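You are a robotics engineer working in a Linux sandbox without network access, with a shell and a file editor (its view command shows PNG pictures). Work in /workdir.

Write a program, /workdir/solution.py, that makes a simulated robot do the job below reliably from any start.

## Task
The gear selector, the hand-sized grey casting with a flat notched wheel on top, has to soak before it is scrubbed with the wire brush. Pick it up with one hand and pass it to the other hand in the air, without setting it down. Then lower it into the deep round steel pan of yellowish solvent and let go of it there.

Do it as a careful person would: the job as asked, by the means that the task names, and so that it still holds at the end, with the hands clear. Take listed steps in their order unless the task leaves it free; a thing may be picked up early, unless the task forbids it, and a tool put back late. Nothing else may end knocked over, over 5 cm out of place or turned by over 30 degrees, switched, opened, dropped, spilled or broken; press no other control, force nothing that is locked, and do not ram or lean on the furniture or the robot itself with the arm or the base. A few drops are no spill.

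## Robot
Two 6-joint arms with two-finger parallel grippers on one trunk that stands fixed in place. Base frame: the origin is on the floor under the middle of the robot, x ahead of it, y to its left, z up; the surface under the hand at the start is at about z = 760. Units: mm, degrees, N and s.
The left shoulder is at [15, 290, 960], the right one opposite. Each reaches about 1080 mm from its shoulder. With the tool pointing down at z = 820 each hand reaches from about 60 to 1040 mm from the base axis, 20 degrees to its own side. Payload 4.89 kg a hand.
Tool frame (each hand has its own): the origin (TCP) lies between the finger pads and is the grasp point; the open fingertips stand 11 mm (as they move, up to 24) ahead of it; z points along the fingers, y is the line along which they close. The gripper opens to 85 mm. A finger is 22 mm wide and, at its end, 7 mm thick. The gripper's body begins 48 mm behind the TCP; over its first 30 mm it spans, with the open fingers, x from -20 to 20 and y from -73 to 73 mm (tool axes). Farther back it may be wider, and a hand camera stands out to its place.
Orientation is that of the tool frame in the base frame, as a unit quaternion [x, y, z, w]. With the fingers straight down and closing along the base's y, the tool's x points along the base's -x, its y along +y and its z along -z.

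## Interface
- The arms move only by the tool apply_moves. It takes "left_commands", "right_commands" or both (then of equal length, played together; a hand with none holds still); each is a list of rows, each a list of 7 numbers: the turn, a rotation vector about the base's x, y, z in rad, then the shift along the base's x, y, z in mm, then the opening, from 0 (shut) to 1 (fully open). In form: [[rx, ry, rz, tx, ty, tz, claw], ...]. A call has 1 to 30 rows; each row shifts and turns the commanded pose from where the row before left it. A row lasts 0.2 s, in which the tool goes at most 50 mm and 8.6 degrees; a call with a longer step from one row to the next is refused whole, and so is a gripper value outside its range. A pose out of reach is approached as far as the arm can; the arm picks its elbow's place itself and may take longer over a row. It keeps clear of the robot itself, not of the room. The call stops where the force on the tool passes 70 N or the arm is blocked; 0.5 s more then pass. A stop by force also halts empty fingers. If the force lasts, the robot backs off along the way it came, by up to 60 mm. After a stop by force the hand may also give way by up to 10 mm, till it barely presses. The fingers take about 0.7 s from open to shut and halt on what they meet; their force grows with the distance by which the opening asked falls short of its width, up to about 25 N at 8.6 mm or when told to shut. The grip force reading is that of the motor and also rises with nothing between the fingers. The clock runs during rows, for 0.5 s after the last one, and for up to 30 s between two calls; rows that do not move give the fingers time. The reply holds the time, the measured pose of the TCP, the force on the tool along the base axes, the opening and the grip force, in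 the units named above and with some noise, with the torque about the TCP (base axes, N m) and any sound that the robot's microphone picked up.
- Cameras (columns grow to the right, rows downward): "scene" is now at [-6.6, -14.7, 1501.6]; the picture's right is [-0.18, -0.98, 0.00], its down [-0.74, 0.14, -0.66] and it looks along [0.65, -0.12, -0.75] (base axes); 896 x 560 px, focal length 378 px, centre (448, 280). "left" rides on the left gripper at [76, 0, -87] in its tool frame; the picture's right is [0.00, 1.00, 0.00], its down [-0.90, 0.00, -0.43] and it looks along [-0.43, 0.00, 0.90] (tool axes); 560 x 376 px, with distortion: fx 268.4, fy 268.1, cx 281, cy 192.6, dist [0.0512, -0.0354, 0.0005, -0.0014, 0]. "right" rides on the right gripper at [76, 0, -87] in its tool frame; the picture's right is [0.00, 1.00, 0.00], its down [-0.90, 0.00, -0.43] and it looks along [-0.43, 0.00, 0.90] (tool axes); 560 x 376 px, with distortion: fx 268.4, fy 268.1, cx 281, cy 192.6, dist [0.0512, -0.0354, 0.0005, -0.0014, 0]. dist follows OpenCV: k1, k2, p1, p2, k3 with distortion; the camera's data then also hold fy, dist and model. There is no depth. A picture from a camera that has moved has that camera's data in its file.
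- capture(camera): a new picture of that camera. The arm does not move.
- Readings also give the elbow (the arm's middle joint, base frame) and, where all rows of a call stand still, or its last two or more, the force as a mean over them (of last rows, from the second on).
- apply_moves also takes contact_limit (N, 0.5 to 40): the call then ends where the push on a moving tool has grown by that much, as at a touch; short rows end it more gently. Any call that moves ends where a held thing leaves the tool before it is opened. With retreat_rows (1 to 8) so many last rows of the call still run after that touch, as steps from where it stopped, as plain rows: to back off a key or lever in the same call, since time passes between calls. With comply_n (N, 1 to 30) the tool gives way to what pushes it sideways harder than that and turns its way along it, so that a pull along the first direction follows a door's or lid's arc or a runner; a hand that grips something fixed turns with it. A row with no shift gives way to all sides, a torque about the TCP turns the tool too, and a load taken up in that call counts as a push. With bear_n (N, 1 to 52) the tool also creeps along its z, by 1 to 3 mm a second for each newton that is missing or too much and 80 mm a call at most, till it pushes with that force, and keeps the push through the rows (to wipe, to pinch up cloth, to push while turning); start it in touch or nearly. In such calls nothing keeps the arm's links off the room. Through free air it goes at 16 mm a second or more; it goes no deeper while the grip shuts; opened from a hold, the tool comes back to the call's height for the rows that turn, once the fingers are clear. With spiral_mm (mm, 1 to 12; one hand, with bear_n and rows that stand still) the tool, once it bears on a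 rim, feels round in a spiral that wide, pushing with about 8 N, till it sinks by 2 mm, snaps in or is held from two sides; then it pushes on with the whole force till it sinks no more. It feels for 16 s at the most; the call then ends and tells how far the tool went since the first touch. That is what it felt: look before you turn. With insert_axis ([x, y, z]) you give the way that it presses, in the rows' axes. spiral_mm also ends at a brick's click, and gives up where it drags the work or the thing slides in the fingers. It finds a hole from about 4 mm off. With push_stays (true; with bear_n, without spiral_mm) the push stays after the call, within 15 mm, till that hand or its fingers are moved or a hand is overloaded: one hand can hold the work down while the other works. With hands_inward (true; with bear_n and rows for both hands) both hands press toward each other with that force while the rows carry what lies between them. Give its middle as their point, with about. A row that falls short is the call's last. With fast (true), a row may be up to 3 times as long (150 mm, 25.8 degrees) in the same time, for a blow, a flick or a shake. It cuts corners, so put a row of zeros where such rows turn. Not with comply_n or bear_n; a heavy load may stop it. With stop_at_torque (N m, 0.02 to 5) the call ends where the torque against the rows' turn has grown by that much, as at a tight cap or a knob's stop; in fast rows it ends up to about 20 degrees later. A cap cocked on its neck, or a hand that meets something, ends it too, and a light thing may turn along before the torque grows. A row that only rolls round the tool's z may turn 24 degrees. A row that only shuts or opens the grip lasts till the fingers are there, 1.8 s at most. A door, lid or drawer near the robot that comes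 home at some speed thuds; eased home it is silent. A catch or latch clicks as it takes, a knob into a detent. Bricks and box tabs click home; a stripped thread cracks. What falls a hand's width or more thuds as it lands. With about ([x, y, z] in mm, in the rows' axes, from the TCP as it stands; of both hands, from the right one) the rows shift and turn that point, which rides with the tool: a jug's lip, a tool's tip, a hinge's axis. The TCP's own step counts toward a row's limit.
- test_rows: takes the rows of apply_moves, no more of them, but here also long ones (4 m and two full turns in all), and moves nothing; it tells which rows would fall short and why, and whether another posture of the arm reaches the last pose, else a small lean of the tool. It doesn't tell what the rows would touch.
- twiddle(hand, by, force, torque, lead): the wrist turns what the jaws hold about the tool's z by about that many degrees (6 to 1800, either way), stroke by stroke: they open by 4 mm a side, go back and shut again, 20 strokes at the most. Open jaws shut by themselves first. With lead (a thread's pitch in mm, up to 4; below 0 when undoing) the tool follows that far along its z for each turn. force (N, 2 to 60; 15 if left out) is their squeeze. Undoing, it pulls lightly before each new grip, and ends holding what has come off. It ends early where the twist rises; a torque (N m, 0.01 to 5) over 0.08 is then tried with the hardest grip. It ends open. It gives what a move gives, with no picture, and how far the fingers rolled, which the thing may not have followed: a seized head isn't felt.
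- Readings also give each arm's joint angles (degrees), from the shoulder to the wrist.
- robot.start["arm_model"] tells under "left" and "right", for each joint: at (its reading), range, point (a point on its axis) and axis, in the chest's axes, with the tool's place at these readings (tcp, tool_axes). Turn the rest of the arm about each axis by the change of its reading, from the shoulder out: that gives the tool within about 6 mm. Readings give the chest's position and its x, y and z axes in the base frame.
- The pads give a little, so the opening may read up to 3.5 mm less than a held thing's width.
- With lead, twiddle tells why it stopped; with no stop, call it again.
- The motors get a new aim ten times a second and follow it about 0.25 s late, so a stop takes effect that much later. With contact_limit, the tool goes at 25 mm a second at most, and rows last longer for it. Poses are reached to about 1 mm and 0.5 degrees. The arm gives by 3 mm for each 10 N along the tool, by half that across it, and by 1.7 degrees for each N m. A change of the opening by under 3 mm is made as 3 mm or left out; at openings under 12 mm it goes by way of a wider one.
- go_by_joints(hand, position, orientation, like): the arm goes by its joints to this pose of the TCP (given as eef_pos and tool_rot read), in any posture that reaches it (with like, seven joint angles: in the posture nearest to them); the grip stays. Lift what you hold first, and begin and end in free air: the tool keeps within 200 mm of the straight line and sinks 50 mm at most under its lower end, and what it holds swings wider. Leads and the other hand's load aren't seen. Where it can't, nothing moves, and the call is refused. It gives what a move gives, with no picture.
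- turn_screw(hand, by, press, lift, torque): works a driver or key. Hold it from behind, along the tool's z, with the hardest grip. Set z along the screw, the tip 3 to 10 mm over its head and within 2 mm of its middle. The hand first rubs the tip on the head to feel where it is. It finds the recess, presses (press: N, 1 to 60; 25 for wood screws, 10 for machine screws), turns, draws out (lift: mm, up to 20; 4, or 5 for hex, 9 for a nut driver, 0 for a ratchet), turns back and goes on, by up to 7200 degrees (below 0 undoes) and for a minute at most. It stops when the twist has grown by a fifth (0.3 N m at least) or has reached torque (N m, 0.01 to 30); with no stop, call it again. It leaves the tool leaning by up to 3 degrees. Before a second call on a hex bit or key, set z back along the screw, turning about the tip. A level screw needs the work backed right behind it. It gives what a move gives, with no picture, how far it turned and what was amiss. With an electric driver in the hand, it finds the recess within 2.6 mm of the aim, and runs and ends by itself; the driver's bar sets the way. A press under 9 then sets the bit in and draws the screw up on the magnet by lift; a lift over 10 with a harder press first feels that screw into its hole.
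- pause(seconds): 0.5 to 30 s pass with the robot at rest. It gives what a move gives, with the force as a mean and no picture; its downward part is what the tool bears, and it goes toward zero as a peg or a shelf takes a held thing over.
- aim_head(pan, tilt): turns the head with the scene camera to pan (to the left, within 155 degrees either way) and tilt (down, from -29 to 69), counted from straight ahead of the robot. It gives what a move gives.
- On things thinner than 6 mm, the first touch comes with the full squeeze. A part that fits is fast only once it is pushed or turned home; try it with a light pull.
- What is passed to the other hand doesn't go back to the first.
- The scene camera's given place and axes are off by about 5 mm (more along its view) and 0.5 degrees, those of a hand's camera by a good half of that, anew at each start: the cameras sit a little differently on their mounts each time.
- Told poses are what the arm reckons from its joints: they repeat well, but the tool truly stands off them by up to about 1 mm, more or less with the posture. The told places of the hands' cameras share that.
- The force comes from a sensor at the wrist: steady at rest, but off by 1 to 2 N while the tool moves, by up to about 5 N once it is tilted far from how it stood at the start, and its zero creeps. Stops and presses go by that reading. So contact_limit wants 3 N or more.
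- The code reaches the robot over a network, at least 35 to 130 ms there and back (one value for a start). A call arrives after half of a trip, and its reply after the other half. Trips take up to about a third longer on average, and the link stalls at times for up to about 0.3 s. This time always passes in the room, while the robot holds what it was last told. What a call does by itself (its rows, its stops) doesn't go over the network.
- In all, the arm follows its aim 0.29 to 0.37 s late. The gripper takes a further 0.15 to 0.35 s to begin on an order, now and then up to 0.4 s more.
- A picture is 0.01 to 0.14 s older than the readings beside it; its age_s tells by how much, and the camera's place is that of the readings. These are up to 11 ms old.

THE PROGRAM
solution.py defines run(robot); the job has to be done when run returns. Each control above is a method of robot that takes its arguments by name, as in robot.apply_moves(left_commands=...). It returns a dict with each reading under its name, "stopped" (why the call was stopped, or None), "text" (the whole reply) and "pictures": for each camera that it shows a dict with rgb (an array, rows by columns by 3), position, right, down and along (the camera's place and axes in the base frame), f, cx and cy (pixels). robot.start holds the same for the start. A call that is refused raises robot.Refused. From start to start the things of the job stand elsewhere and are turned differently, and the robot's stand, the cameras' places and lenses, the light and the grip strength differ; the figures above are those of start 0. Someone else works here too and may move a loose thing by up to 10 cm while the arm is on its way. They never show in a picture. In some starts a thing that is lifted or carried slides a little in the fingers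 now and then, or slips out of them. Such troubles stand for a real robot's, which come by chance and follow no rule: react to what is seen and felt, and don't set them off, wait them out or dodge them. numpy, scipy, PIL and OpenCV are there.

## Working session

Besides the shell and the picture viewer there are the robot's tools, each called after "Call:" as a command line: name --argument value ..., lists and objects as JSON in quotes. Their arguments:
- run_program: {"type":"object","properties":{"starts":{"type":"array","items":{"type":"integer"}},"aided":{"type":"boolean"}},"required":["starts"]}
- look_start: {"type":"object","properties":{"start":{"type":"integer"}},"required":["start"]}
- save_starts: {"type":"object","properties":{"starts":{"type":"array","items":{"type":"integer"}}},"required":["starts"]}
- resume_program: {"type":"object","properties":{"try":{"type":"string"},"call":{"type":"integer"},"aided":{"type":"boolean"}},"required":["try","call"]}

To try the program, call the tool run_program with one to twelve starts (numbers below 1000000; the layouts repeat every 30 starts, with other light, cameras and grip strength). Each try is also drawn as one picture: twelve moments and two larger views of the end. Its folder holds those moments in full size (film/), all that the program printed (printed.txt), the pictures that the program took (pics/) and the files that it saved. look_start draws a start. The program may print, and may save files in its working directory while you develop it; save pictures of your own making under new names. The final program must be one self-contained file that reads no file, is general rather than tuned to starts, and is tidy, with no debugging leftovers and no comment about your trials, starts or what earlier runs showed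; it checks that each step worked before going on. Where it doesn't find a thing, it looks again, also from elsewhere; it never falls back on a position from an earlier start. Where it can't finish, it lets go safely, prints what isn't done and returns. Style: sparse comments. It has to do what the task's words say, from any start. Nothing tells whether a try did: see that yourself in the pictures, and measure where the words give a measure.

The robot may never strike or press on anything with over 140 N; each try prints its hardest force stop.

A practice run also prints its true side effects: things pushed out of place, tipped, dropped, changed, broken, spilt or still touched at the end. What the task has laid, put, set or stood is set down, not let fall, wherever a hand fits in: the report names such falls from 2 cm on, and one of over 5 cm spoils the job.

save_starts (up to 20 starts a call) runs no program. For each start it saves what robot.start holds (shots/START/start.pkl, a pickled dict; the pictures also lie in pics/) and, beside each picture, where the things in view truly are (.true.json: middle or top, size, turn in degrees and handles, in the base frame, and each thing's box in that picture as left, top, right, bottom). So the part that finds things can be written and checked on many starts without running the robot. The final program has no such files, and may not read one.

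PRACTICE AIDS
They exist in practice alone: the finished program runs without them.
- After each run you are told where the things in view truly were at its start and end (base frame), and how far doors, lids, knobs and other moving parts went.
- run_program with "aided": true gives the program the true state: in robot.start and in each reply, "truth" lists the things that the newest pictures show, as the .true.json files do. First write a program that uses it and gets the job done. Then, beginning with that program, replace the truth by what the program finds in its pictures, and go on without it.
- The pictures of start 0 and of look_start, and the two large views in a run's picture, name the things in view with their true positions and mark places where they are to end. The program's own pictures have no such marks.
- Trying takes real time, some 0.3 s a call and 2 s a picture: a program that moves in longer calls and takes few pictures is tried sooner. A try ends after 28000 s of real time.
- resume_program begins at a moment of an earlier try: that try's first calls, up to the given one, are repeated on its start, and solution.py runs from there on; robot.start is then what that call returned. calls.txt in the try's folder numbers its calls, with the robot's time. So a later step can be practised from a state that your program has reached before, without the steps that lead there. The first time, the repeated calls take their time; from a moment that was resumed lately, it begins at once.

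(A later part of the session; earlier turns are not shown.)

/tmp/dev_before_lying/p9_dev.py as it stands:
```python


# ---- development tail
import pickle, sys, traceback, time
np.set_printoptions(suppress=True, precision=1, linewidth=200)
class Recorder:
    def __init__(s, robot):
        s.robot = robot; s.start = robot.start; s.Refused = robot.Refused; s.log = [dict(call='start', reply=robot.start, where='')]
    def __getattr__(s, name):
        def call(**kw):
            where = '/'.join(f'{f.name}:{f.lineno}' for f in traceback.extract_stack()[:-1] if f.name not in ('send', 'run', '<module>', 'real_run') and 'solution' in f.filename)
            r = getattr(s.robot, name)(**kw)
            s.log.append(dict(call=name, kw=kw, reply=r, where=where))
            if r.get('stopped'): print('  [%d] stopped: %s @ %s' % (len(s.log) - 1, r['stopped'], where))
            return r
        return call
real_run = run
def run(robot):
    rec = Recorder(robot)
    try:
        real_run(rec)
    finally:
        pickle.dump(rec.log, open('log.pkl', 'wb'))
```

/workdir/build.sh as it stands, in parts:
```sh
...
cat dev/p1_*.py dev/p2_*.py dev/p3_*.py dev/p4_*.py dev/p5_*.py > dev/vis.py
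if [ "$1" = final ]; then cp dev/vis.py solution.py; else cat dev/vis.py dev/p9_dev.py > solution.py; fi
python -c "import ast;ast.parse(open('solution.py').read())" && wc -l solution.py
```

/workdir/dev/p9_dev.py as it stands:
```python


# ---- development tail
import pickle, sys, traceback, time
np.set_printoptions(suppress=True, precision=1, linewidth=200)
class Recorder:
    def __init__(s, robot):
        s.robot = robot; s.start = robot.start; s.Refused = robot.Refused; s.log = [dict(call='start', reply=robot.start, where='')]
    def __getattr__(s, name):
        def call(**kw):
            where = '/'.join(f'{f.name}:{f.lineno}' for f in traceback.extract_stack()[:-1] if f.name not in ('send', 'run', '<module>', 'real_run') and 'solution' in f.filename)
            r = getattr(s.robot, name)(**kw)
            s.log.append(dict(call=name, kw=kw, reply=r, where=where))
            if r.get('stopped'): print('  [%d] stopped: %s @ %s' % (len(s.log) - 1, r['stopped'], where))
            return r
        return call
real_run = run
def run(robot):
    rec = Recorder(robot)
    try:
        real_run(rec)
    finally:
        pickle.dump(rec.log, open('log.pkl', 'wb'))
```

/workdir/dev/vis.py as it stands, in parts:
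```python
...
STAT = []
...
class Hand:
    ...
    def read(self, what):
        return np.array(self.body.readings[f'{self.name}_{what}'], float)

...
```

```bash
cd /workdir && cat dev/p2_vision.py
```

```text
# ---------------------------------------------------------------- pictures

class View:
    """A picture with its camera; mount corrects the camera's told place."""

    def __init__(self, picture, mount=None):
        self.rgb = np.ascontiguousarray(picture['rgb'])
        axes = np.column_stack([picture[k] for k in ('right', 'down', 'along')])
        self.pose = frame(Rotation.from_matrix(axes).as_matrix(), picture['position'])
        if mount is not None:
            self.pose = self.pose @ mount
        self.focal = np.array([picture['f'], picture.get('fy', picture['f'])], float)
        self.centre = np.array([picture['cx'], picture['cy']], float)
        self.dist = np.array(picture.get('dist', np.zeros(5)), float)
        self.grey = cv2.GaussianBlur(self.rgb.astype(np.float32).mean(2), (0, 0), 0.6) + 12
        colour = np.log(cv2.GaussianBlur(self.rgb.astype(np.float32), (0, 0), 0.8) + 8)
        self.warmth = colour[..., 0] - colour[..., 2]
        self.clear = np.pad(np.ones(np.subtract(self.grey.shape, 4), np.uint8), 2)

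    def project(self, points):
        p = (np.asarray(points, float) - self.pose[:3, 3]) @ self.pose[:3, :3]
        x, y = p[..., 0] / np.maximum(p[..., 2], 1), p[..., 1] / np.maximum(p[..., 2], 1)
        k1, k2, p1, p2, k3 = self.dist
        r2 = np.minimum(x * x + y * y, 2.2)
        scale = 1 + r2 * (k1 + r2 * (k2 + r2 * k3))
        bent = np.stack([x * scale + 2 * p1 * x * y + p2 * (r2 + 2 * x * x),
                         y * scale + 2 * p2 * x * y + p1 * (r2 + 2 * y * y)], -1)
        return np.where(p[..., 2:] > 1, bent * self.focal + self.centre, -1e4)

    def hide(self, points):
        """Leave out what lies behind the hull of these points."""
        cv2.fillConvexPoly(self.clear, cv2.convexHull(self.project(points).astype(np.int32)), 0)

    def shows(self, pixels):
        at = np.clip(np.round(pixels), 0, np.array(self.clear.shape[::-1]) - 1).astype(int)
        return self.clear[at[..., 1], at[..., 0]] > 0

    def sample(self, pixels, image=None):
        image = self.grey if image is None else image
        return cv2.remap(image, pixels.astype(np.float32), None, cv2.INTER_LINEAR,
                         borderMode=cv2.BORDER_REPLICATE)

    def edges(self, image, middle, span, blur, faint):
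        """The image's edges, as complex numbers of size 0 to 1, on a level square; and where that is shown."""
        pixels = self.project(middle + np.stack([*np.meshgrid(span, span), np.zeros((len(span),) * 2)], -1))
        slope, shown = slopes(self.sample(pixels, image), blur), self.shows(pixels)
        return slope / np.hypot(abs(slope), faint) * cv2.erode(np.uint8(shown), None), shown


def slopes(image, blur):
    image = cv2.GaussianBlur(image.astype(np.float32), (0, 0), blur)
    return cv2.Sobel(image, cv2.CV_32F, 1, 0) + 1j * cv2.Sobel(image, cv2.CV_32F, 0, 1)


def correlate(image, pattern):
    if np.iscomplexobj(image):
        return correlate(image.real, pattern.real) + correlate(image.imag, pattern.imag)
    return cv2.matchTemplate(image.astype(np.float32), pattern.astype(np.float32), cv2.TM_CCORR)


def peak(match):
    """The place of the best match, in cells from the middle, and its value."""
    row, col = np.unravel_index(np.argmax(match), match.shape)
    return np.array([col - len(match) // 2, row - len(match) // 2, 0.0]), float(match[row, col])


def circle_match(edges, shown, radius, width, order, least_shown):
    """How well the edges meet a circle (in cells); of order 1 it is brighter inside, of order 2 either way."""
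    ring = np.arange(-63, 64)
    spoke = np.add.outer(1j * ring, ring) + 1e-6
    band = np.exp(-0.5 * ((abs(spoke) - radius) / width) ** 2)
    band /= band.sum()
    return correlate(edges ** order, band * (-spoke / abs(spoke)) ** order) \
        / np.maximum(correlate(shown, band), least_shown)


# A row of an outline: a point, the edge's direction, the way to its bright side, 1 if that is known.

def straight(a, b, bright, count):
    along = unit(np.subtract(b, a))
    return np.array([[*p, *along, *bright, 1] for p in np.linspace(a, b, count)], float)


def round_edge(centre, radius, count, span=180, known=1):
    out = heading(np.linspace(-span, span, count, endpoint=span < 180))
    return np.column_stack([np.add(centre, radius * out), np.cross(Z, out), out, np.full(count, known)])


def polyline(corners, z, count):
    """Level edges through the corners, bright on their left."""
    corners = [np.array([x, y, z]) for x, y in corners]
    return np.vstack([straight(0.75 * a + 0.25 * b, 0.25 * a + 0.75 * b, unit(np.cross(Z, b - a)), count)
                      for a, b in zip(corners, corners[1:])])


def fit_outline(view, outline, pose, spread, reaches):
    """Pull a pose onto the picture's edges. Gives it with the share of the outline that is met."""
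    points, along, across, known = np.split(outline, [3, 6, 9], 1)
    six = np.zeros(6)
    for reach in reaches:
        now = pose @ twist(six)
        pixels = view.project(carry(now, points))
        tangent = unit(view.project(carry(now, points + along)) - pixels)
        normal = view.project(carry(now, points + across)) - pixels
        normal = unit(normal - tangent * np.sum(normal * tangent, 1, keepdims=True))
        steps = np.arange(-reach - 0.75, reach + 0.76, 0.25)
        profile = view.sample(pixels[:, None] + steps[:, None] * normal[:, None])
        slope = (profile[:, 6:] - profile[:, :-6]) / profile.mean(1, keepdims=True)
        slope = np.where(known, slope, abs(slope)) * view.shows(pixels)[:, None]
        best = np.argmax(slope * (1 - 0.5 * (steps[3:-3] / reach) ** 2), 1)
        weight = np.clip(slope[np.arange(len(best)), best] / 0.12, 0, 1)
        target = np.sum(pixels * normal, 1) + steps[3:-3][best]

        def misses(six):
            return np.sum(view.project(carry(pose @ twist(six), points)) * normal, 1) - target

        def cost(six):
            miss = misses(six)
            return np.r_[weight * miss / (1 + (miss / (0.3 * reach)) ** 2) ** 0.25, six / spread]

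        six = least_squares(cost, six, max_nfev=8).x
    return pose @ twist(six), float(np.mean(weight * (abs(misses(six)) < 0.9)))


# ---------------------------------------------------------------- the hand cameras' true places

PADS = np.vstack([edge for s in (-1, 1) for edge in (
    straight((11, 44 * s, -25), (11, 44 * s, 6), s * Y, 12),
    straight((11, 49.25 * s, -25), (11, 49.25 * s, -3), -s * Y, 8),
    straight((11, 45 * s, -26.4), (11, 48.2 * s, -26.4), Z, 5),
    straight((-11.1, 42.6 * s, -24), (-11.1, 42.6 * s, 6), -X, 10),
    straight((-6, 42.6 * s, 11), (6, 42.6 * s, 11), Z, 6))])


def find_mount(view, tool):
    """The correction of a hand camera's place that lays the open pads on their picture."""
    to_camera = inv(view.pose) @ tool
    outline = PADS.copy()
    outline[:, :3] = carry(to_camera, PADS[:, :3])
    for k in (3, 6):
        outline[:, k:k + 3] = PADS[:, k:k + 3] @ to_camera[:3, :3].T
    spread = np.array([5, 5, 5, 0.8, 0.8, 0.8])
    fits = [fit_outline(view, outline, view.pose @ shift((dx, dy, 0)), spread, (9, 5, 3, 2))
            for dx in (-4, 0, 4) for dy in (-3, 3)]
    pose, share = max(fits, key=lambda fit: fit[1])
    return inv(pose) @ view.pose, share


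# ---------------------------------------------------------------- the selector's shape
# Its frame: origin under the wheel's axis, x toward the cable block, z up through the wheel.

def prism(corners, low, high):
    """Points on the side walls of an upright prism."""
    corners = np.array(corners, float)
    ring = np.vstack([np.linspace(a, b, int(np.linalg.norm(b - a) / 4) + 1, endpoint=False)
                      for a, b in zip(corners, np.roll(corners, -1, 0))])
    return np.array([[x, y, z] for x, y in ring for z in np.linspace(low, high, int((high - low) / 6) + 2)])


def block(x0, x1, y0, y1, low, high):
    return prism([(x0, y0), (x1, y0), (x1, y1), (x0, y1)], low, high)


def arc(radius, first, last):
    return list(radius * heading(np.arange(first, last + 1, 15.0))[:, :2])


WHEEL_TOP = 54.8
WHEEL_RADIUS = 38.6
FOOT_FRONT, FOOT_BACK = -23.0, 32.5
MIDDLE = np.array([0, 0, WHEEL_TOP / 2])
SOLIDS = {
    'foot': prism([(41.5, -23), *(np.array(arc(1, 0, 180)) * (41.5, 37.5) - (0, 5)), (-41.5, -23)], 0, 38),
    'plate': prism([*arc(34.5, -155, 100), (-25, 32.5), (-52, 29), (-58, 25), (-60, 18), (-48, 0)], 38, 42),
    'flange': np.vstack([block(-57, 57, -23, -17, 16, 26), block(-36, 36, -23, -17, 0, 42)]),
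    'shift arm': block(-7, 7, -52, -23, 23, 27),
    'knob': block(-8, 8, -52, -44, 11, 29),
    'bracket': block(30, 46, 12, 28, 24, 44),
    'cable block': block(46, 61, 4, 37, 34, 57),
    'wheel': prism(arc(WHEEL_RADIUS, 0, 345), 45, WHEEL_TOP),
    'clamp': block(4, 20, -27, -18, 56, 62),
    'lever': prism([(-37, 27), (-43, 29), (-48, 26), (-45, 0), (-52, -13), (-47, -16), (-35, 0)], 56, 60)}
CORNERS = [points[ConvexHull(points).vertices] for points in SOLIDS.values()]
SELECTOR = np.vstack(list(SOLIDS.values()))
# What points up in each of the ways that it can rest.
RESTS = unit(np.array([(0, 0, 1), (-0.03, -0.09, -1), (0.12, -0.98, 0.12), (-0.52, 0.72, -0.45), (0.34, 0.81, -0.48),
                       (0.97, 0.11, -0.21)]))


def levelled(rot, up):
    """The attitude nearest to rot in which this direction of the selector points up."""
    return Rotation.align_vectors([Z], [rot @ up])[0].as_matrix() @ rot


def resting(rot, place, floor):
    """The selector's pose in this attitude, on a floor, with its middle over a place."""
    return frame(rot, (*(place - rot @ MIDDLE)[:2], floor - np.min(SELECTOR @ rot[2])))


def middle_of(part):
    return carry(part, MIDDLE)


# ---------------------------------------------------------------- the selector, seen by its wheel

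HOLES = [((20, 12.3), 4.0), ((-13.8, 16.2), 3.1), ((-7.7, -19.7), 1.8)]
SLOT = [(8, -17), (8, -13.4), (16.5, -13.4), (16.5, -17)]
TEETH = [(-25.7, 26.5)] + [tuple((27.3, 34.8)[k % 2] * heading(144 + 9 * k)[:2]) for k in range(9)] \
    + [(-26, -26.5)]
WHEEL = np.vstack([round_edge((0, 0, 0), WHEEL_RADIUS, 44, 130, known=0),
                   round_edge((0, 0, 1), 6.2, 8, known=0),
                   *[round_edge((*at, 0), radius, int(3 * radius) + 1) for at, radius in HOLES],
                   polyline(SLOT, 0, 2), polyline(TEETH, 0, 4)])


def fit_wheel(view, pose, spread, reaches=(5, 3, 2, 2)):
    top, share = fit_outline(view, WHEEL, pose @ shift(WHEEL_TOP * Z), np.array(spread, float), reaches)
    return top @ shift(-WHEEL_TOP * Z), share


def wheel_pattern():
    """The wheel from above at 1 px a mm: its shades, and where they hold."""
    def fine(points):
        return np.round((np.array(points) + 40) * 8 + 3.5).astype(np.int32)

    shade, valid = np.zeros((2, 648, 648), np.float32)
    cv2.circle(valid, fine((0, 0)).tolist(), 8 * 36, 1, -1)
    cv2.fillPoly(valid, [fine([(2, -18), (23, -18), (23, -32), (2, -32)])], 0)
    cv2.fillPoly(shade, [fine(TEETH + [(-40, -40), (-40, 40)])], -0.7)
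    cv2.fillPoly(shade, [fine(SLOT)], -1)
    for at, radius in HOLES:
        cv2.circle(shade, fine(at).tolist(), int(8 * radius), -1, -1)
    return [cv2.resize(a, (81, 81), interpolation=cv2.INTER_AREA) for a in (shade, valid)]


def match_wheel(view, plane, half, yaws):
    """Where the wheel's pattern is met best, within half mm of a selector pose and in its plane."""
    span = np.arange(-half - 40, half + 41.0)
    grid = np.stack([*np.meshgrid(span, span), np.full((len(span),) * 2, WHEEL_TOP)], -1)
    pixels = view.project(carry(plane, grid))
    flat = np.log(view.sample(pixels))
    flat = (cv2.GaussianBlur(flat, (0, 0), 0.8) - cv2.GaussianBlur(flat, (0, 0), 5)) * view.shows(pixels)
    flat = np.tanh(flat / 0.25).astype(np.float32)
    shade, valid = wheel_pattern()
    shade = cv2.GaussianBlur(shade, (0, 0), 1.2) - cv2.GaussianBlur(shade, (0, 0), 5)
    shade = (shade - np.average(shade, weights=valid)) * valid
    disc = cv2.circle(np.zeros((81, 81), np.float32), (40, 40), 35, 1, -1)
    energy = cv2.matchTemplate(flat * flat, disc, cv2.TM_CCORR) + 0.01 * disc.sum()
    best, best_yaw = np.full(energy.shape, -np.inf), np.zeros(energy.shape)
    for yaw in yaws:
        turned = cv2.warpAffine(shade, cv2.getRotationMatrix2D((40, 40), -float(yaw), 1), (81, 81))
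        match = cv2.matchTemplate(flat, turned, cv2.TM_CCORR)
        best_yaw[match > best] = yaw
        best = np.maximum(best, match)
    best /= np.sqrt(energy) * np.linalg.norm(shade)
    row, col = np.unravel_index(np.argmax(best), best.shape)
    return plane @ frame(turn(Z, best_yaw[row, col]), (col - half, row - half, 0)), float(best[row, col])


def standing_in(view, near, half, floor_at):
    """The pose of the selector standing within half mm of a place, or None."""
    guess, match = match_wheel(view, shift((near[0], near[1], floor_at(near))), half, range(0, 360, 6))
    ray = carry(guess, WHEEL_TOP * Z) - view.pose[:3, 3]
    guess = shift((floor_at(guess[:3, 3]) - guess[2, 3]) * ray / ray[2]) @ guess
    pose, share = fit_wheel(view, guess, (9, 9, 0.4, 0.1, 0.1, 20))
    return pose if match > 0.42 and share > 0.62 else None


def held_in(view, expected):
    """The pose of the selector in the fingers, which may have slid or turned there, or None."""
    middle = shift(50 * Z)
    best, best_share = None, 0.6
    for tilt in (0, -12, 12, -24, 24):
        for drop in (0, 8):
            plane = expected @ middle @ frame(turn(Y, tilt), -drop * Z) @ inv(middle)
            guess, _ = match_wheel(view, plane, 16, range(-18, 19, 6))
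            pose, share = fit_wheel(view, guess, (9, 9, 9, 9, 9, 20), (8, 5, 3, 2, 2))
            if share > best_share:
                best, best_share = pose, share
        if best_share > 0.72:
            break
    return best


# ---------------------------------------------------------------- the selector, seen by its silhouette
# The grey metal is cooler in colour than the wood and the solvent.

def silhouette(view, part, middle, span):
    """The selector's outer edge as the camera sees it against a level square, with a weight of 1 in all."""
    eye, mask = view.pose[:3, 3], np.full((len(span),) * 2, 255, np.uint8)
    for corners in CORNERS:
        rays = carry(part, corners) - eye
        cells = ((eye + rays * (middle[2] - eye[2]) / rays[:, 2:] - middle)[:, :2] - span[0]) / (span[1] - span[0])
        cv2.fillConvexPoly(mask, cv2.convexHull(np.int32(16 * cells)), 0, cv2.LINE_AA, 4)
    edge = slopes(cv2.dilate(mask, None), 1.0)
    return edge / max(abs(edge).sum(), 1)


def fit_silhouette(view, part, least_shown=0.9):
    """Pull a resting pose onto the silhouette. Gives it with how well that is met."""
    middle, span = middle_of(part), np.arange(-95, 96.0)
    floor = carry(part, SELECTOR)[:, 2].min()
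    edges, shown = view.edges(view.warmth, middle, span, 1.2, 0.04)

    def posed(step):
        return resting(turn(step[2:], 1.5) @ part[:3, :3], middle + (*step[:2], 0), floor)

    def match(step):
        edge = silhouette(view, posed(step), middle, span)
        return np.vdot(edge, edges).real / max(abs(edge)[shown].sum(), least_shown)

    step = minimize(lambda step: 0.002 * np.sum(step[2:4] ** 2) - match(step), np.zeros(5), method='Nelder-Mead',
                    options={'initial_simplex': 2.5 * np.eye(6, 5) - 0.5, 'xatol': 0.2, 'fatol': 0.002}).x
    metal = np.median(view.sample(view.project(carry(posed(step), [SOLIDS['foot'] * 0.8 + 4 * Z])), view.warmth))
    around = view.project([middle + 68 * heading(np.arange(0, 360, 5.0))])
    free = (view.sample(around, view.warmth) > metal + 0.03)[view.shows(around)]
    return posed(step), float(match(step) * np.sum(free) / max(len(free), 1))


def lying_at(view, place, floor):
    """The way of lying near a place that meets the silhouette best, and how well."""
    middle, fits = np.array([place[0], place[1], floor + 30]), []
    edges, _ = view.edges(view.warmth, middle, 1.5 * np.arange(-76, 77), 1.2, 0.05)
    for up in RESTS:
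        options = []
        for yaw in range(0, 360, 10):
            part = resting(turn(Z, yaw) @ levelled(np.eye(3), up), middle, floor)
            step, match = peak(correlate(edges, silhouette(view, part, middle, 1.5 * np.arange(-58, 59))))
            options.append((shift(1.5 * step) @ part, match))
        fits += sorted(options, key=lambda fit: -fit[1])[:2]
    fits = [fit_silhouette(view, part) for part, _ in sorted(fits, key=lambda fit: -fit[1])[:3]]
    return max(fits, key=lambda fit: fit[1])


def lying_in(view, near, half, floor_at):
    """The pose of the selector resting any way up within half mm of a place, or None."""
    middle = np.array([near[0], near[1], BENCH + 30])
    edges, shown = view.edges(-view.warmth, middle, 2.0 * np.arange(-(half // 2) - 63, half // 2 + 64), 2.5, 0.04)
    blobs, fits = circle_match(edges, shown, 22, 4.5, 1, 0.9), []
    for _ in range(5):
        step, _ = peak(blobs)
        fits.append(lying_at(view, middle + 2 * step, floor_at(middle + 2 * step)))
        cv2.circle(blobs, (np.int32(step[:2]) + len(blobs) // 2).tolist(), 20, -1, -1)
    part, match = max(fits, key=lambda fit: fit[1])
    STAT.append([round(f[1], 2) for f in fits])
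    return part if match > 0.58 else None


# ---------------------------------------------------------------- the pan

PAN_RADIUS = 118.5
PAN_RIM = BENCH + 76
PAN_FLOOR = BENCH + 4.5
SOLVENT_RADIUS = 100.0
SOLVENT_LEVEL = BENCH + 30
RIM = round_edge((0, 0, 0), PAN_RADIUS, 90, known=0)


def pan_in(view, near, half, least_shown=0.6):
    """The middle of a round rim with yellowish liquid inside, within half mm of a place, or None."""
    span = 2.0 * np.arange(-(half // 2) - 63, half // 2 + 64)
    middle = np.array([near[0], near[1], PAN_RIM])
    rim = circle_match(*view.edges(np.log(view.grey), middle, span, 0.8, 0.14), PAN_RADIUS / 2, 1.2, 2, least_shown)
    solvent = circle_match(*view.edges(view.warmth, (*middle[:2], SOLVENT_LEVEL), span, 1.5, 0.1),
                           SOLVENT_RADIUS / 2, 2.2, 1, least_shown)
    step, match = peak(rim + 2 * solvent)
    if match < 1.4:
        return None
    return fit_outline(view, RIM, shift(middle + 2 * step), np.array([3, 3, 0.5, 0.1, 0.1, 0.1]), (3, 2))[0][:3, 3]


def covered_share(view, pan):
    """How much of the solvent is hidden by grey metal."""
    def warmth(radii, z):
        points = [[*pan[:2], z] + r * heading(np.arange(0, 360, 6.0)) for r in radii]
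        return view.sample(view.project(points), view.warmth)

    inside = warmth(np.sqrt(np.linspace(20, 90 ** 2, 30)), SOLVENT_LEVEL)
    return float(np.mean(inside < 0.7 * np.median(warmth([112], PAN_RIM - 10)) + 0.3 * np.percentile(inside, 85)))


STAT = []
```

```bash
cd /workdir && python - <<'E'
s=open('dev/p9_dev.py').read()
s=s.replace("        pickle.dump(rec.log, open('log.pkl', 'wb'))","        pickle.dump(rec.log, open('log.pkl', 'wb'))\n        print('STAT', STAT)")
open('dev/p9_dev.py','w').write(s)
E
./build.sh; cat dev/show.py; cat dev/mock.py
```

```text
1134 solution.py
import sys;sys.path.insert(0,'/workdir/dev')
from util import *
def load(run): return pickle.load(open(f'/workdir/runs/{run}/log.pkl','rb'))
def table(run,a=0,b=999):
    L=load(run);st={}
    for k,l in enumerate(L):
        r=l['reply'];st.update({q:v for q,v in r.items() if q not in('pictures',)})
        if not a<=k<=b: continue
        T=true_pose(r.get('truth'))
        s=f"{k:3d} {r.get('clock',0):5.1f} {l['call'][:7]:7s} {l['where'][-34:]:34s}"
        kw=l.get('kw',{})
        hs=[h for h in('left','right') if h+'_commands' in kw] or (['left','right'] if l['call']=='pause' else [])
        for h in hs:
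            s+=f" {h[0]} {np.round(st[h+'_eef_pos'])} w{st[h+'_width']} F{st.get(h+'_mean force') if l['call']=='pause' else st[h+'_wrist_force']}"
        if l['call']=='capture':
            s+=' '+kw['camera']
            if T is not None:
                s+=f" part {T[:3,3].round()} tilt {np.degrees(np.arccos(T[2,2].clip(-1,1))):.0f}"
                for h in('left','right'):
                    G=inv(T)@tool(st,h)
                    if np.linalg.norm(G[:3,3])<90: s+=f" {h[0]}: {G[:3,3].round(1)} z{G[:3,2].round(2)}"
        print(s)
def pics(run,idx,out='/workdir/view/a.png',cols=3,scale=1.0):
    L=load(run);ims=[];lab=[]
    for k in idx:
        for c,p in L[k]['reply'].get('pictures',{}).items():
            im=np.ascontiguousarray(p['rgb'][...,::-1])
            if c=='scene': im=cv2.resize(im,(601,376),interpolation=cv2.INTER_AREA)
            ims.append(im);lab.append(f'{k} {c}')
    montage(ims,cols,out,scale,lab)
if __name__=='__main__':
    table(sys.argv[1],*map(int,sys.argv[2:4]))
import sys;sys.path.insert(0,'/workdir/dev')
from util import *
import vis,glob,traceback
class Refused(Exception): pass
class Mock:
    Refused=Refused
    def __init__(s,i,rng,part=None,pan=None,drop=None,rest=0,slide=0):
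        s.start=pickle.load(open(f'/workdir/shots/{i}/start.pkl','rb'));s.rng=rng;s.rest=rest;s.slide=slide
        t=json.load(open(glob.glob(f'/workdir/shots/{i}/pics/*scene*.true.json')[0]))['things']
        g=thing(t,'gear selector');R=turn(Z,g['yaw'])
        s.part=frame(R,np.array([*g['centre'][:2],760.])-R@(1.5,2.5,0))
        if part is not None: s.part=shift((*part[:2],0))@s.part@frame(turn(Z,part[2]))
        s.pan=np.array([*thing(t,'parts wash pan')['centre'][:2],836.])+((*pan,0) if pan is not None else 0)
        s.T={h:tool(s.start,h) for h in('left','right')};s.w={h:85.1 for h in s.T};s.hold={};s.clock=0;s.drop=drop;s.n={'left':0,'right':0};s.log=[]
        s.arms={h:Arm(s.start['arm_model'][h],np.array(s.start['chest position']),g) for h,g in(('left',1),('right',-1))}
        s.armgap=s.low=s.wall=s.handgap=999;s.takes=[];s.fell=None
    def reply(s,stopped=None):
        r=dict(stopped=stopped)
        for h in s.T:
            r[h+'_eef_pos']=s.T[h][:3,3];r[h+'_tool_rot']=Rotation.from_matrix(s.T[h][:3,:3]).as_quat();r[h+'_width']=s.w[h]
        return r
    def capture(s,camera): return dict(pictures={camera:s.start['pictures'][camera]})
    def aim_head(s,**k): return s.reply()
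    def watch(s,h):
        if all(s.arms[k].reaches(s.T[k]) for k in s.T):
            a,b=(s.arms[k].spine(s.T[k]) for k in s.T);s.armgap=min(s.armgap,cdist(a,b).min())
        if s.T[h][2,3]<1000:
            sk=carry(s.T[h],SKIN(round(s.w[h])));s.wall=min(s.wall,wall_room(sk,s.pan[None,:2],abs)[0])
            if apart(s.T[h][:3,3],s.pan)>110: s.low=min(s.low,sk[:,2].min()-BENCH)
        if gap(*s.T.values())[0]<330:
            o='left' if h=='right' else 'right';s.handgap=min(s.handgap,clearance(s.T[o],min(s.w[o],85),carry(s.T[h],SKIN(round(s.w[h])))))
    def apply_moves(s,contact_limit=None,**kw):
        (k,rows),=kw.items();h=k.split('_')[0];s.clock+=0.9
        for r in rows:
            assert np.linalg.norm(r[3:6])<=50 and np.degrees(np.linalg.norm(r[:3]))<=8.6,r
            s.clock+=max(0.2,np.linalg.norm(r[3:6])/25 if contact_limit else 0)
            s.T[h]=frame(Rotation.from_rotvec(r[:3]).as_matrix()@s.T[h][:3,:3],s.T[h][:3,3]+r[3:6])
            G=inv(s.part)@s.T[h]
            if h in s.hold:
                if r[6]*85>s.w[h]:
                    del s.hold[h]
                    if not s.hold: s.settle()
                else:
                    s.part=s.T[h]@inv(s.hold[h])
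                    low=carry(s.part,SELECTOR)[:,2].min();fl=s.floor()
                    if low<fl-1.5 and r[5]<0:
                        s.T[h]=shift((fl-low)*Z)@s.T[h];s.part=s.T[h]@inv(s.hold[h]);return s.reply('touch')
            elif np.linalg.norm(G[:3,3]-30*Z)<45 and r[6]*85<grip_width(G) and not any(r[:6]):
                s.hold[h]=G;s.w[h]=grip_width(G);s.takes.append(h[0]+':'+kind(G)+f'{np.degrees(np.arccos(-s.T[h][2,2])):.0f}')
            if h not in s.hold: s.w[h]=r[6]*85
            s.log.append((h,s.T[h].copy(),s.part.copy(),bool(s.hold)));s.watch(h)
        if h in s.hold and len(s.hold)==1:
            s.n[h]+=1
            if s.slide and (h,s.n[h])==('left',3):
                s.part=shift(-s.slide*Z)@s.part;s.hold[h]=inv(s.part)@s.T[h]
            if (h,s.n[h])==s.drop:
                s.hold={};s.w[h]=rows[-1][6]*85
                while True:
                    p=s.part[:3,3]+s.rng.uniform(0,150)*heading(s.rng.uniform(0,360))
                    if (apart(p,s.pan)>185 or apart(p,s.pan)<30) and 380<p[0]<1040: break
                s.part[:3,3]=p
                s.part=resting(turn(Z,s.rng.uniform(0,360))@levelled(np.eye(3),RESTS[s.rest]),p,s.floor());s.fell=(s.rest,p[:2].round())
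                return s.reply('the held thing left the tool')
        return s.reply()
    def floor(s): return PAN_FLOOR if apart(s.part[:3,3],s.pan)<110 else BENCH
    def settle(s):
        up=RESTS[np.argmax(RESTS@s.part[2,:3])];s.part=resting(levelled(s.part[:3,:3],up),middle_of(s.part),s.floor())
import functools
SKIN=functools.cache(hand_skin)
def go(m):
    vis.pan_in=lambda *a,**k:m.pan.copy();vis.standing_in=lambda *a,**k:m.part.copy() if m.part[2,2]>0.9 else None;vis.held_in=lambda *a,**k:m.part.copy()
    vis.lying_in=lambda *a,**k:m.part.copy();vis.fit_silhouette=lambda *a,**k:(m.part.copy(),1);vis.covered_share=lambda *a:1*(apart(m.part[:3,3],m.pan)<80)
    vis.find_mount=lambda *a:(np.eye(4),1)
    t=time.time()
    try: vis.run(m)
    except Exception: traceback.print_exc()
    return time.time()-t
if __name__=='__main__':
    import io,contextlib
    mode=sys.argv[1] if len(sys.argv)>1 else ''
    seed=int(sys.argv[2]) if len(sys.argv)>2 else 0
    for i in map(int,sys.argv[3:]) if len(sys.argv)>3 else range(30):
        kw={};rng=np.random.default_rng(100*seed+i)
        if 'm' in mode: kw['part']=(*(rng.uniform(30,100)*heading(rng.uniform(0,360))[:2]),rng.uniform(-40,40))
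        if 'p' in mode: kw['pan']=rng.uniform(30,100)*heading(rng.uniform(0,360))[:2]
        if 'l' in mode: kw['drop']=('left',int(rng.integers(3,7)))
        if 'r' in mode: kw['drop']=('right',1)
        if 's' in mode: kw['slide']=8
        if 'L' in mode: kw['rest']=int(rng.choice([1,1,1,2,2,2,3,4,5]))
        m=Mock(i,rng,**kw);p0=m.part.copy();f=io.StringIO()
        with contextlib.redirect_stdout(f): dt=go(m)
        print(i,p0[:2,3].round(),'pan',m.pan[:2].round(),f'clock {m.clock:.0f} cpu {dt:.0f} end {apart(middle_of(m.part),m.pan):.0f} arms {m.armgap:.0f} hands {m.handgap:.1f} low {m.low:.0f} wall {m.wall:.0f}',m.fell or '',' '.join(m.takes),
          [l[9:] for l in f.getvalue().split('\n') if l[:3] in('Tro','Not') and 'slipped' not in l][:3],flush=True)
```

Call:
run_program --starts '[3,22,7]' --aided true

```text
start 3: the program ran to its end; ended at 125 s after 49 calls; force stops 0; side effects: none; picture: runs/015_start3/film.png
truly, at the start (base frame, mm): gear selector middle [778.0, 282.0, 788.0], turned 3.0 degrees; parts wash pan middle [568.0, -214.0, 798.0], turned 161.0 degrees; roller lever middle [734.0, 293.0, 814.0], turned to 0.1 degrees (shut 0.0, open 18.0); selector wheel middle [778.0, 276.0, 807.0], turned to 0.0 degrees (shut -36.0, open 36.0); wire brush middle [794.0, -314.0, 775.0], turned 68.0 degrees
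truly, at the end (base frame, mm): gear selector middle [566.0, -230.0, 792.0], turned 94.0 degrees; parts wash pan middle [568.0, -214.0, 798.0], turned 161.0 degrees; piston middle [520.0, -760.0, 790.0], turned -60.0 degrees; stator plate middle [505.0, -845.0, 770.0], turned -80.0 degrees
truly, parts that move: roller lever turns from 0 (shut) to 18 (open) degrees: 0.1 at the start, 0.1 to 0.1 on the way, 0.1 at the end; selector wheel turns from -36 (shut) to 36 (open) degrees: 0 at the start, 0 to 0 on the way, 0 at the end; lever roller turns from 0 (shut) to 360 (open) degrees: 0.1 at the start, -0.1 to 0.2 on the way, 0.2 at the end
  [40] stopped: stopped in row 13 (right hand): the force on the tool changed by as much as was asked; the commanded pose now lies on the row's line, as far along as the tool got @ attempt:1079/set_down:1046/feel:704/do:756
  [42] stopped: stopped in row 2 (right hand): the force on the tool changed by as much as was asked; the commanded pose now lies on the row's line, as far along as the tool got @ attempt:1079/set_down:1055/feel:704/do:756
STAT [0.31833333333333336]

start 22: the program ran to its end; ended at 130 s after 58 calls; force stops 0; side effects: selector was dropped, not set down; gear selector was let fall 6 cm into its place; picture: runs/015_start22/film.png
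truly, at the start (base frame, mm): gear selector middle [1048.0, 197.0, 788.0], turned 95.0 degrees; parts wash pan middle [600.0, -221.0, 798.0], turned -72.0 degrees; spark plug middle [400.0, 800.0, 810.0], turned -70.0 degrees; cylinder head middle [400.0, 800.0, 782.0], turned -70.0 degrees
truly, at the end (base frame, mm): gear selector middle [1050.0, 151.0, 788.0], turned 79.0 degrees; parts wash pan middle [600.0, -221.0, 798.0], turned -72.0 degrees; piston middle [570.0, -760.0, 790.0], turned -60.0 degrees; stator plate middle [555.0, -845.0, 770.0], turned -80.0 degrees
truly, parts that move: roller lever turns from 0 (shut) to 18 (open) degrees: 0.1 at the start, 0.1 to 0.1 on the way, 0.1 at the end; selector wheel turns from -36 (shut) to 36 (open) degrees: 0 at the start, 0 to 0 on the way, 0 at the end
  [19] stopped: stopped in row 3 (left hand): the held thing left the tool; the commanded pose is now the measured one @ attempt:1074/pick:981/go:712/feel:704/do:756
Trouble: the selector slipped out of the left hand
  [36] stopped: stopped in row 4 (left hand): the held thing left the tool; the commanded pose is now the measured one @ attempt:1074/pick:981/go:712/feel:704/do:756
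Trouble: the selector slipped out of the left hand
Trouble: no hand can take hold of the selector where it lies
Trouble: no hand can take hold of the selector where it lies
Trouble: no hand can take hold of the selector where it lies
Trouble: no hand can take hold of the selector where it lies
Trouble: no hand can take hold of the selector where it lies
Trouble: no hand can take hold of the selector where it lies
Trouble: no hand can take hold of the selector where it lies
Trouble: no hand can take hold of the selector where it lies
Not done: the selector was not passed and put in the pan.
STAT []

start 7: the program ran to its end; ended at 124 s after 49 calls; force stops 0; side effects: none; picture: runs/015_start7/film.png
truly, at the start (base frame, mm): gear selector middle [1021.0, 193.0, 788.0], turned 161.0 degrees; parts wash pan middle [567.0, 90.0, 798.0], turned 43.0 degrees
truly, at the end (base frame, mm): gear selector middle [564.0, 98.0, 792.0], turned -19.0 degrees; parts wash pan middle [567.0, 90.0, 798.0], turned 43.0 degrees; piston middle [520.0, -760.0, 790.0], turned -60.0 degrees; stator plate middle [505.0, -845.0, 770.0], turned -80.0 degrees
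truly, parts that move: selector wheel turns from -36 (shut) to 36 (open) degrees: 0 at the start, 0 to 0 on the way, 0 at the end; roller lever turns from 0 (shut) to 18 (open) degrees: 0.1 at the start, 0.1 to 0.1 on the way, 0.1 at the end; lever roller turns from 0 (shut) to 360 (open) degrees: -0.2 at the start, -0.3 to -0.1 on the way, -0.3 at the end
  [40] stopped: stopped in row 12 (right hand): the force on the tool changed by as much as was asked; the commanded pose now lies on the row's line, as far along as the tool got @ attempt:1079/set_down:1046/feel:704/do:756
  [42] stopped: stopped in row 2 (right hand): the force on the tool changed by as much as was asked; the commanded pose now lies on the row's line, as far along as the tool got @ attempt:1079/set_down:1055/feel:704/do:756
STAT [0.31777777777777777]
```

View /workdir/runs/015_start22/film.png

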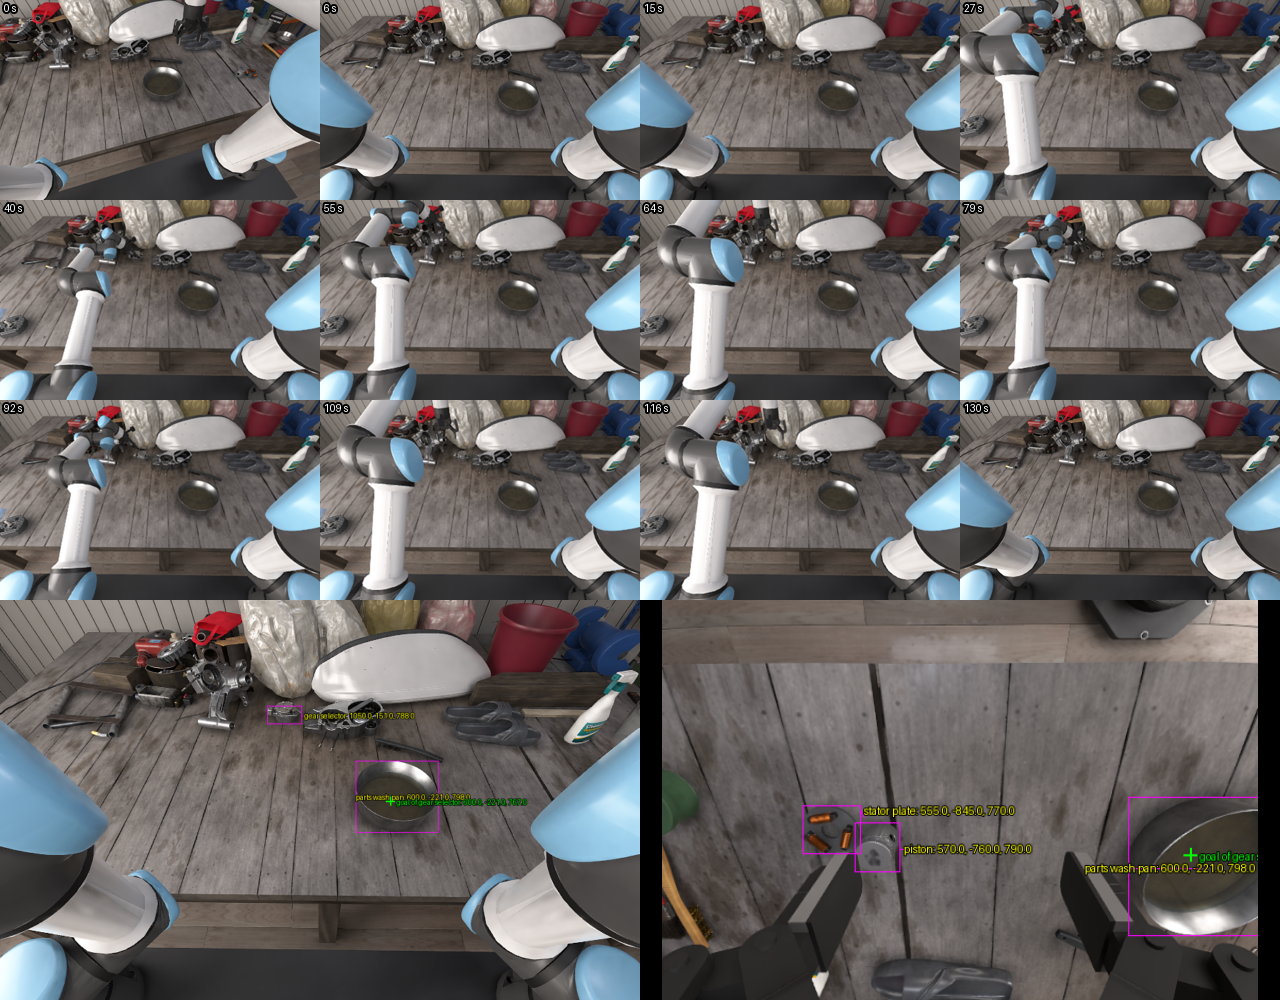

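```bash
cd /workdir && python dev/show.py 015_start22; cat runs/015_start22/printed.txt | head -5; cat dev/util.py
```

```text
  0   0.0 start                                     
  1   1.5 apply_m 10/park:897/go:712/feel:704/do:756 l [ 380.  620. 1100.] w85.1 F[-0.1, -0.6, -0.5]
  2   4.9 apply_m 10/park:897/go:712/feel:704/do:756 r [ 380. -620. 1100.] w85.1 F[0.1, 0.2, 0.1]
  3   6.1 aim_hea attempt:1073/find_pan:911/do:756  
  4   0.0 capture empt:1073/find_pan:912/picture:767 scene
  5  10.5 apply_m verlook:905/go:712/feel:704/do:756 r [ 646. -224. 1079.] w85.1 F[-0.4, 0.3, 0.4]
  6   0.0 capture :906/look:737/view:729/picture:767 right
  7  14.7 apply_m 02/park:897/go:712/feel:704/do:756 r [ 380. -621. 1100.] w85.1 F[0.1, -0.3, 0.3]
  8  19.8 apply_m verlook:905/go:712/feel:704/do:756 l [ 779.  150. 1080.] w85.1 F[-0.8, -0.2, 0.1]
  9   0.0 capture :906/look:737/view:729/picture:767 left part [1050.  196.  760.] tilt 0
 10  27.1 apply_m 74/pick:964/go:712/feel:704/do:756 l [ 958.  260. 1050.] w85.1 F[-0.4, 0.1, 0.6]
 11  33.6 apply_m empt:1074/pick:966/feel:704/do:756 l [1006.  268.  911.] w85.1 F[-0.5, -0.7, 1.3]
 12   0.0 capture 1074/pick:970/view:729/picture:767 left part [1050.  196.  760.] tilt 0
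 13  37.8 apply_m empt:1074/pick:966/feel:704/do:756 l [1035.  222.  847.] w85.1 F[-0.6, -0.7, 1.4]
 14   0.0 capture 1074/pick:970/view:729/picture:767 left part [1050.  196.  760.] tilt 0
 15  40.4 apply_m empt:1074/pick:966/feel:704/do:756 l [1044.  197.  811.] w85.1 F[-1.3, 0.2, 1.0]
 16  41.9 apply_m 5/seize:723/set_opening:719/do:756 l [1044.  199.  813.] w77.5 F[0.8, 1.6, 3.1]
 17  43.8 apply_m 74/pick:978/go:712/feel:704/do:756 l [1045.  198.  836.] w76.8 F[-0.6, -0.7, -3.8]
 18   0.0 capture heck_grip:987/view:729/picture:767 left part [1049.  192.  783.] tilt 1 l: [ 5.9  2.3 52.7] z[-0.6  -0.25 -0.76]
 19  45.2 apply_m 74/pick:981/go:712/feel:704/do:756 l [1038.  199.  857.] w66.5 F[-0.8, -0.2, 0.9]
 20  46.4 apply_m ecover:1090/set_opening:719/do:756 l [1038.  199.  857.] w82.3 F[-0.6, -0.5, 0.7]
 21  49.9 apply_m recover:1091/feel:704/do:756       l [1016.  239.  910.] w82.3 F[-0.4, -0.6, 0.5]
 22  55.5 apply_m 03/rise:891/go:712/feel:704/do:756 l [1002.  242. 1030.] w82.3 F[-1.3, -1.0, 0.9]
 23  57.0 apply_m verlook:904/set_opening:719/do:756 l [1002.  242. 1030.] w85.1 F[-1.2, -1.1, 0.7]
 24  63.7 apply_m verlook:905/go:712/feel:704/do:756 l [ 797.  197. 1078.] w85.1 F[0.0, 0.3, -0.4]
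 25  65.2 apply_m verlook:905/go:712/feel:704/do:756 l [ 799.  194. 1080.] w85.1 F[0.4, 0.3, 0.3]
 26   0.0 capture :906/look:737/view:729/picture:767 left part [1050.  190.  760.] tilt 0
 27  72.8 apply_m 74/pick:964/go:712/feel:704/do:756 l [ 956.  252. 1050.] w85.1 F[-0.7, -0.6, 0.8]
 28  79.3 apply_m empt:1074/pick:966/feel:704/do:756 l [1004.  261.  910.] w85.1 F[-0.9, -0.7, 1.7]
 29   0.0 capture 1074/pick:970/view:729/picture:767 left part [1050.  190.  760.] tilt 0
 30  83.5 apply_m empt:1074/pick:966/feel:704/do:756 l [1034.  216.  847.] w85.1 F[-0.5, -0.7, 1.5]
 31   0.0 capture 1074/pick:970/view:729/picture:767 left part [1050.  190.  760.] tilt 0
 32  86.2 apply_m empt:1074/pick:966/feel:704/do:756 l [1049.  190.  812.] w85.1 F[-0.5, -0.8, 1.4]
 33  87.5 apply_m 5/seize:723/set_opening:719/do:756 l [1049.  191.  814.] w77.5 F[-1.2, -0.4, 4.1]
 34  89.3 apply_m 74/pick:978/go:712/feel:704/do:756 l [1050.  190.  836.] w76.8 F[-0.6, -0.4, -3.3]
 35   0.0 capture heck_grip:987/view:729/picture:767 left part [1052.  189.  782.] tilt 2 l: [ 2.   0.5 54.3] z[-0.61 -0.22 -0.76]
 36  92.3 apply_m 74/pick:981/go:712/feel:704/do:756 l [1029.  195.  894.] w66.5 F[-1.1, -1.1, 1.1]
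 37  93.6 apply_m ecover:1090/set_opening:719/do:756 l [1029.  195.  893.] w82.3 F[-0.7, -0.9, 0.8]
 38  97.1 apply_m recover:1091/feel:704/do:756       l [1006.  233.  947.] w82.3 F[-0.3, 0.1, 0.8]
 39 101.1 apply_m 03/rise:891/go:712/feel:704/do:756 l [1005.  233. 1030.] w82.3 F[-0.5, -0.6, 0.9]
 40 102.6 apply_m verlook:904/set_opening:719/do:756 l [1005.  233. 1030.] w85.1 F[-0.5, -0.6, 0.9]
 41 109.3 apply_m verlook:905/go:712/feel:704/do:756 l [ 798.  196. 1078.] w85.1 F[0.0, -0.1, -0.2]
 42 110.8 apply_m verlook:905/go:712/feel:704/do:756 l [ 800.  193. 1079.] w85.1 F[-0.3, -0.8, -0.4]
 43   0.0 capture :906/look:737/view:729/picture:767 left part [1052.  150.  760.] tilt 0
 44 112.7 apply_m verlook:905/go:712/feel:704/do:756 l [ 791.  152. 1080.] w85.1 F[0.5, 0.4, 0.2]
 45   0.0 capture :906/look:737/view:729/picture:767 left part [1052.  150.  760.] tilt 0
 46 114.5 apply_m verlook:905/go:712/feel:704/do:756 l [ 791.  152. 1080.] w85.1 F[0.3, 0.0, -0.6]
 47   0.0 capture :906/look:737/view:729/picture:767 left part [1052.  150.  760.] tilt 0
 48 116.2 apply_m verlook:905/go:712/feel:704/do:756 l [ 791.  153. 1080.] w85.1 F[0.4, -0.2, -0.3]
 49   0.0 capture :906/look:737/view:729/picture:767 left part [1052.  150.  760.] tilt 0
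 50 118.0 apply_m verlook:905/go:712/feel:704/do:756 l [ 791.  153. 1080.] w85.1 F[0.5, 0.8, 0.4]
 51   0.0 capture :906/look:737/view:729/picture:767 left part [1052.  150.  760.] tilt 0
 52 119.8 apply_m verlook:905/go:712/feel:704/do:756 l [ 789.  152. 1080.] w85.1 F[0.3, 0.2, 0.6]
 53   0.0 capture :906/look:737/view:729/picture:767 left part [1052.  150.  760.] tilt 0
 54 121.6 apply_m verlook:905/go:712/feel:704/do:756 l [ 791.  152. 1080.] w85.1 F[0.3, 0.1, 0.0]
 55   0.0 capture :906/look:737/view:729/picture:767 left part [1052.  150.  760.] tilt 0
 56 123.5 apply_m verlook:905/go:712/feel:704/do:756 l [ 791.  153. 1079.] w85.1 F[0.2, 0.8, 0.0]
 57   0.0 capture :906/look:737/view:729/picture:767 left part [1052.  150.  760.] tilt 0
 58 129.5 apply_m 93/park:897/go:712/feel:704/do:756 l [ 379.  620. 1100.] w85.1 F[0.1, -0.2, 0.2]
  [19] stopped: stopped in row 3 (left hand): the held thing left the tool; the commanded pose is now the measured one @ attempt:1074/pick:981/go:712/feel:704/do:756
Trouble: the selector slipped out of the left hand
  [36] stopped: stopped in row 4 (left hand): the held thing left the tool; the commanded pose is now the measured one @ attempt:1074/pick:981/go:712/feel:704/do:756
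Trouble: the selector slipped out of the left hand
Trouble: no hand can take hold of the selector where it lies
import sys,pickle,time,json
sys.path.insert(0,'/workdir/dev')
from vis import *
from mont import montage
np.set_printoptions(suppress=True,linewidth=200)
def tool(s,h): return frame(Rotation.from_quat(s[h+'_tool_rot']).as_matrix(),s[h+'_eef_pos'])
def six(m): return np.r_[m[:3,3],np.degrees(Rotation.from_matrix(m[:3,:3]).as_rotvec())].round(1)
def thing(t,name):
    for o in t or []:
        if o['name']==name: return o
def true_pose(t):
    w=thing(t,'selector wheel');g=thing(t,'gear selector')
    if w is None or g is None: return None
    z=unit(np.array(w['axis'],float))
    x=heading(g['yaw']*1.);x[2]=-(x@z)/z[2];x=unit(x)
    return frame(np.c_[x,np.cross(z,x),z],np.array(w['pivot'])-50*z)
def mount_of(i,h):
    s=pickle.load(open(f'/workdir/shots/{i}/start.pkl','rb')); return find_mount(View(s['pictures'][h]),tool(s,h))[0]
def overlay(v,pts,S=3,col=(0,255,0),im=None,gamma=0.7):
    if im is None:
        im=cv2.resize(v.rgb[...,::-1],None,fx=S,fy=S,interpolation=cv2.INTER_CUBIC); im=(255*(im/255.)**gamma).astype(np.uint8)
    for u in v.project(pts): cv2.circle(im,(int(round(u[0]*S+(S-1)/2)),int(round(u[1]*S+(S-1)/2))),1,col,-1)
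    return im
def crop(im,c,w,h):
    im=cv2.copyMakeBorder(im,h,h,w,w,0);c=np.clip(np.round(c).astype(int),0,[im.shape[1]-2*w,im.shape[0]-2*h])
    return im[c[1]+h//2:c[1]+h//2+h,c[0]+w//2:c[0]+w//2+w]
```

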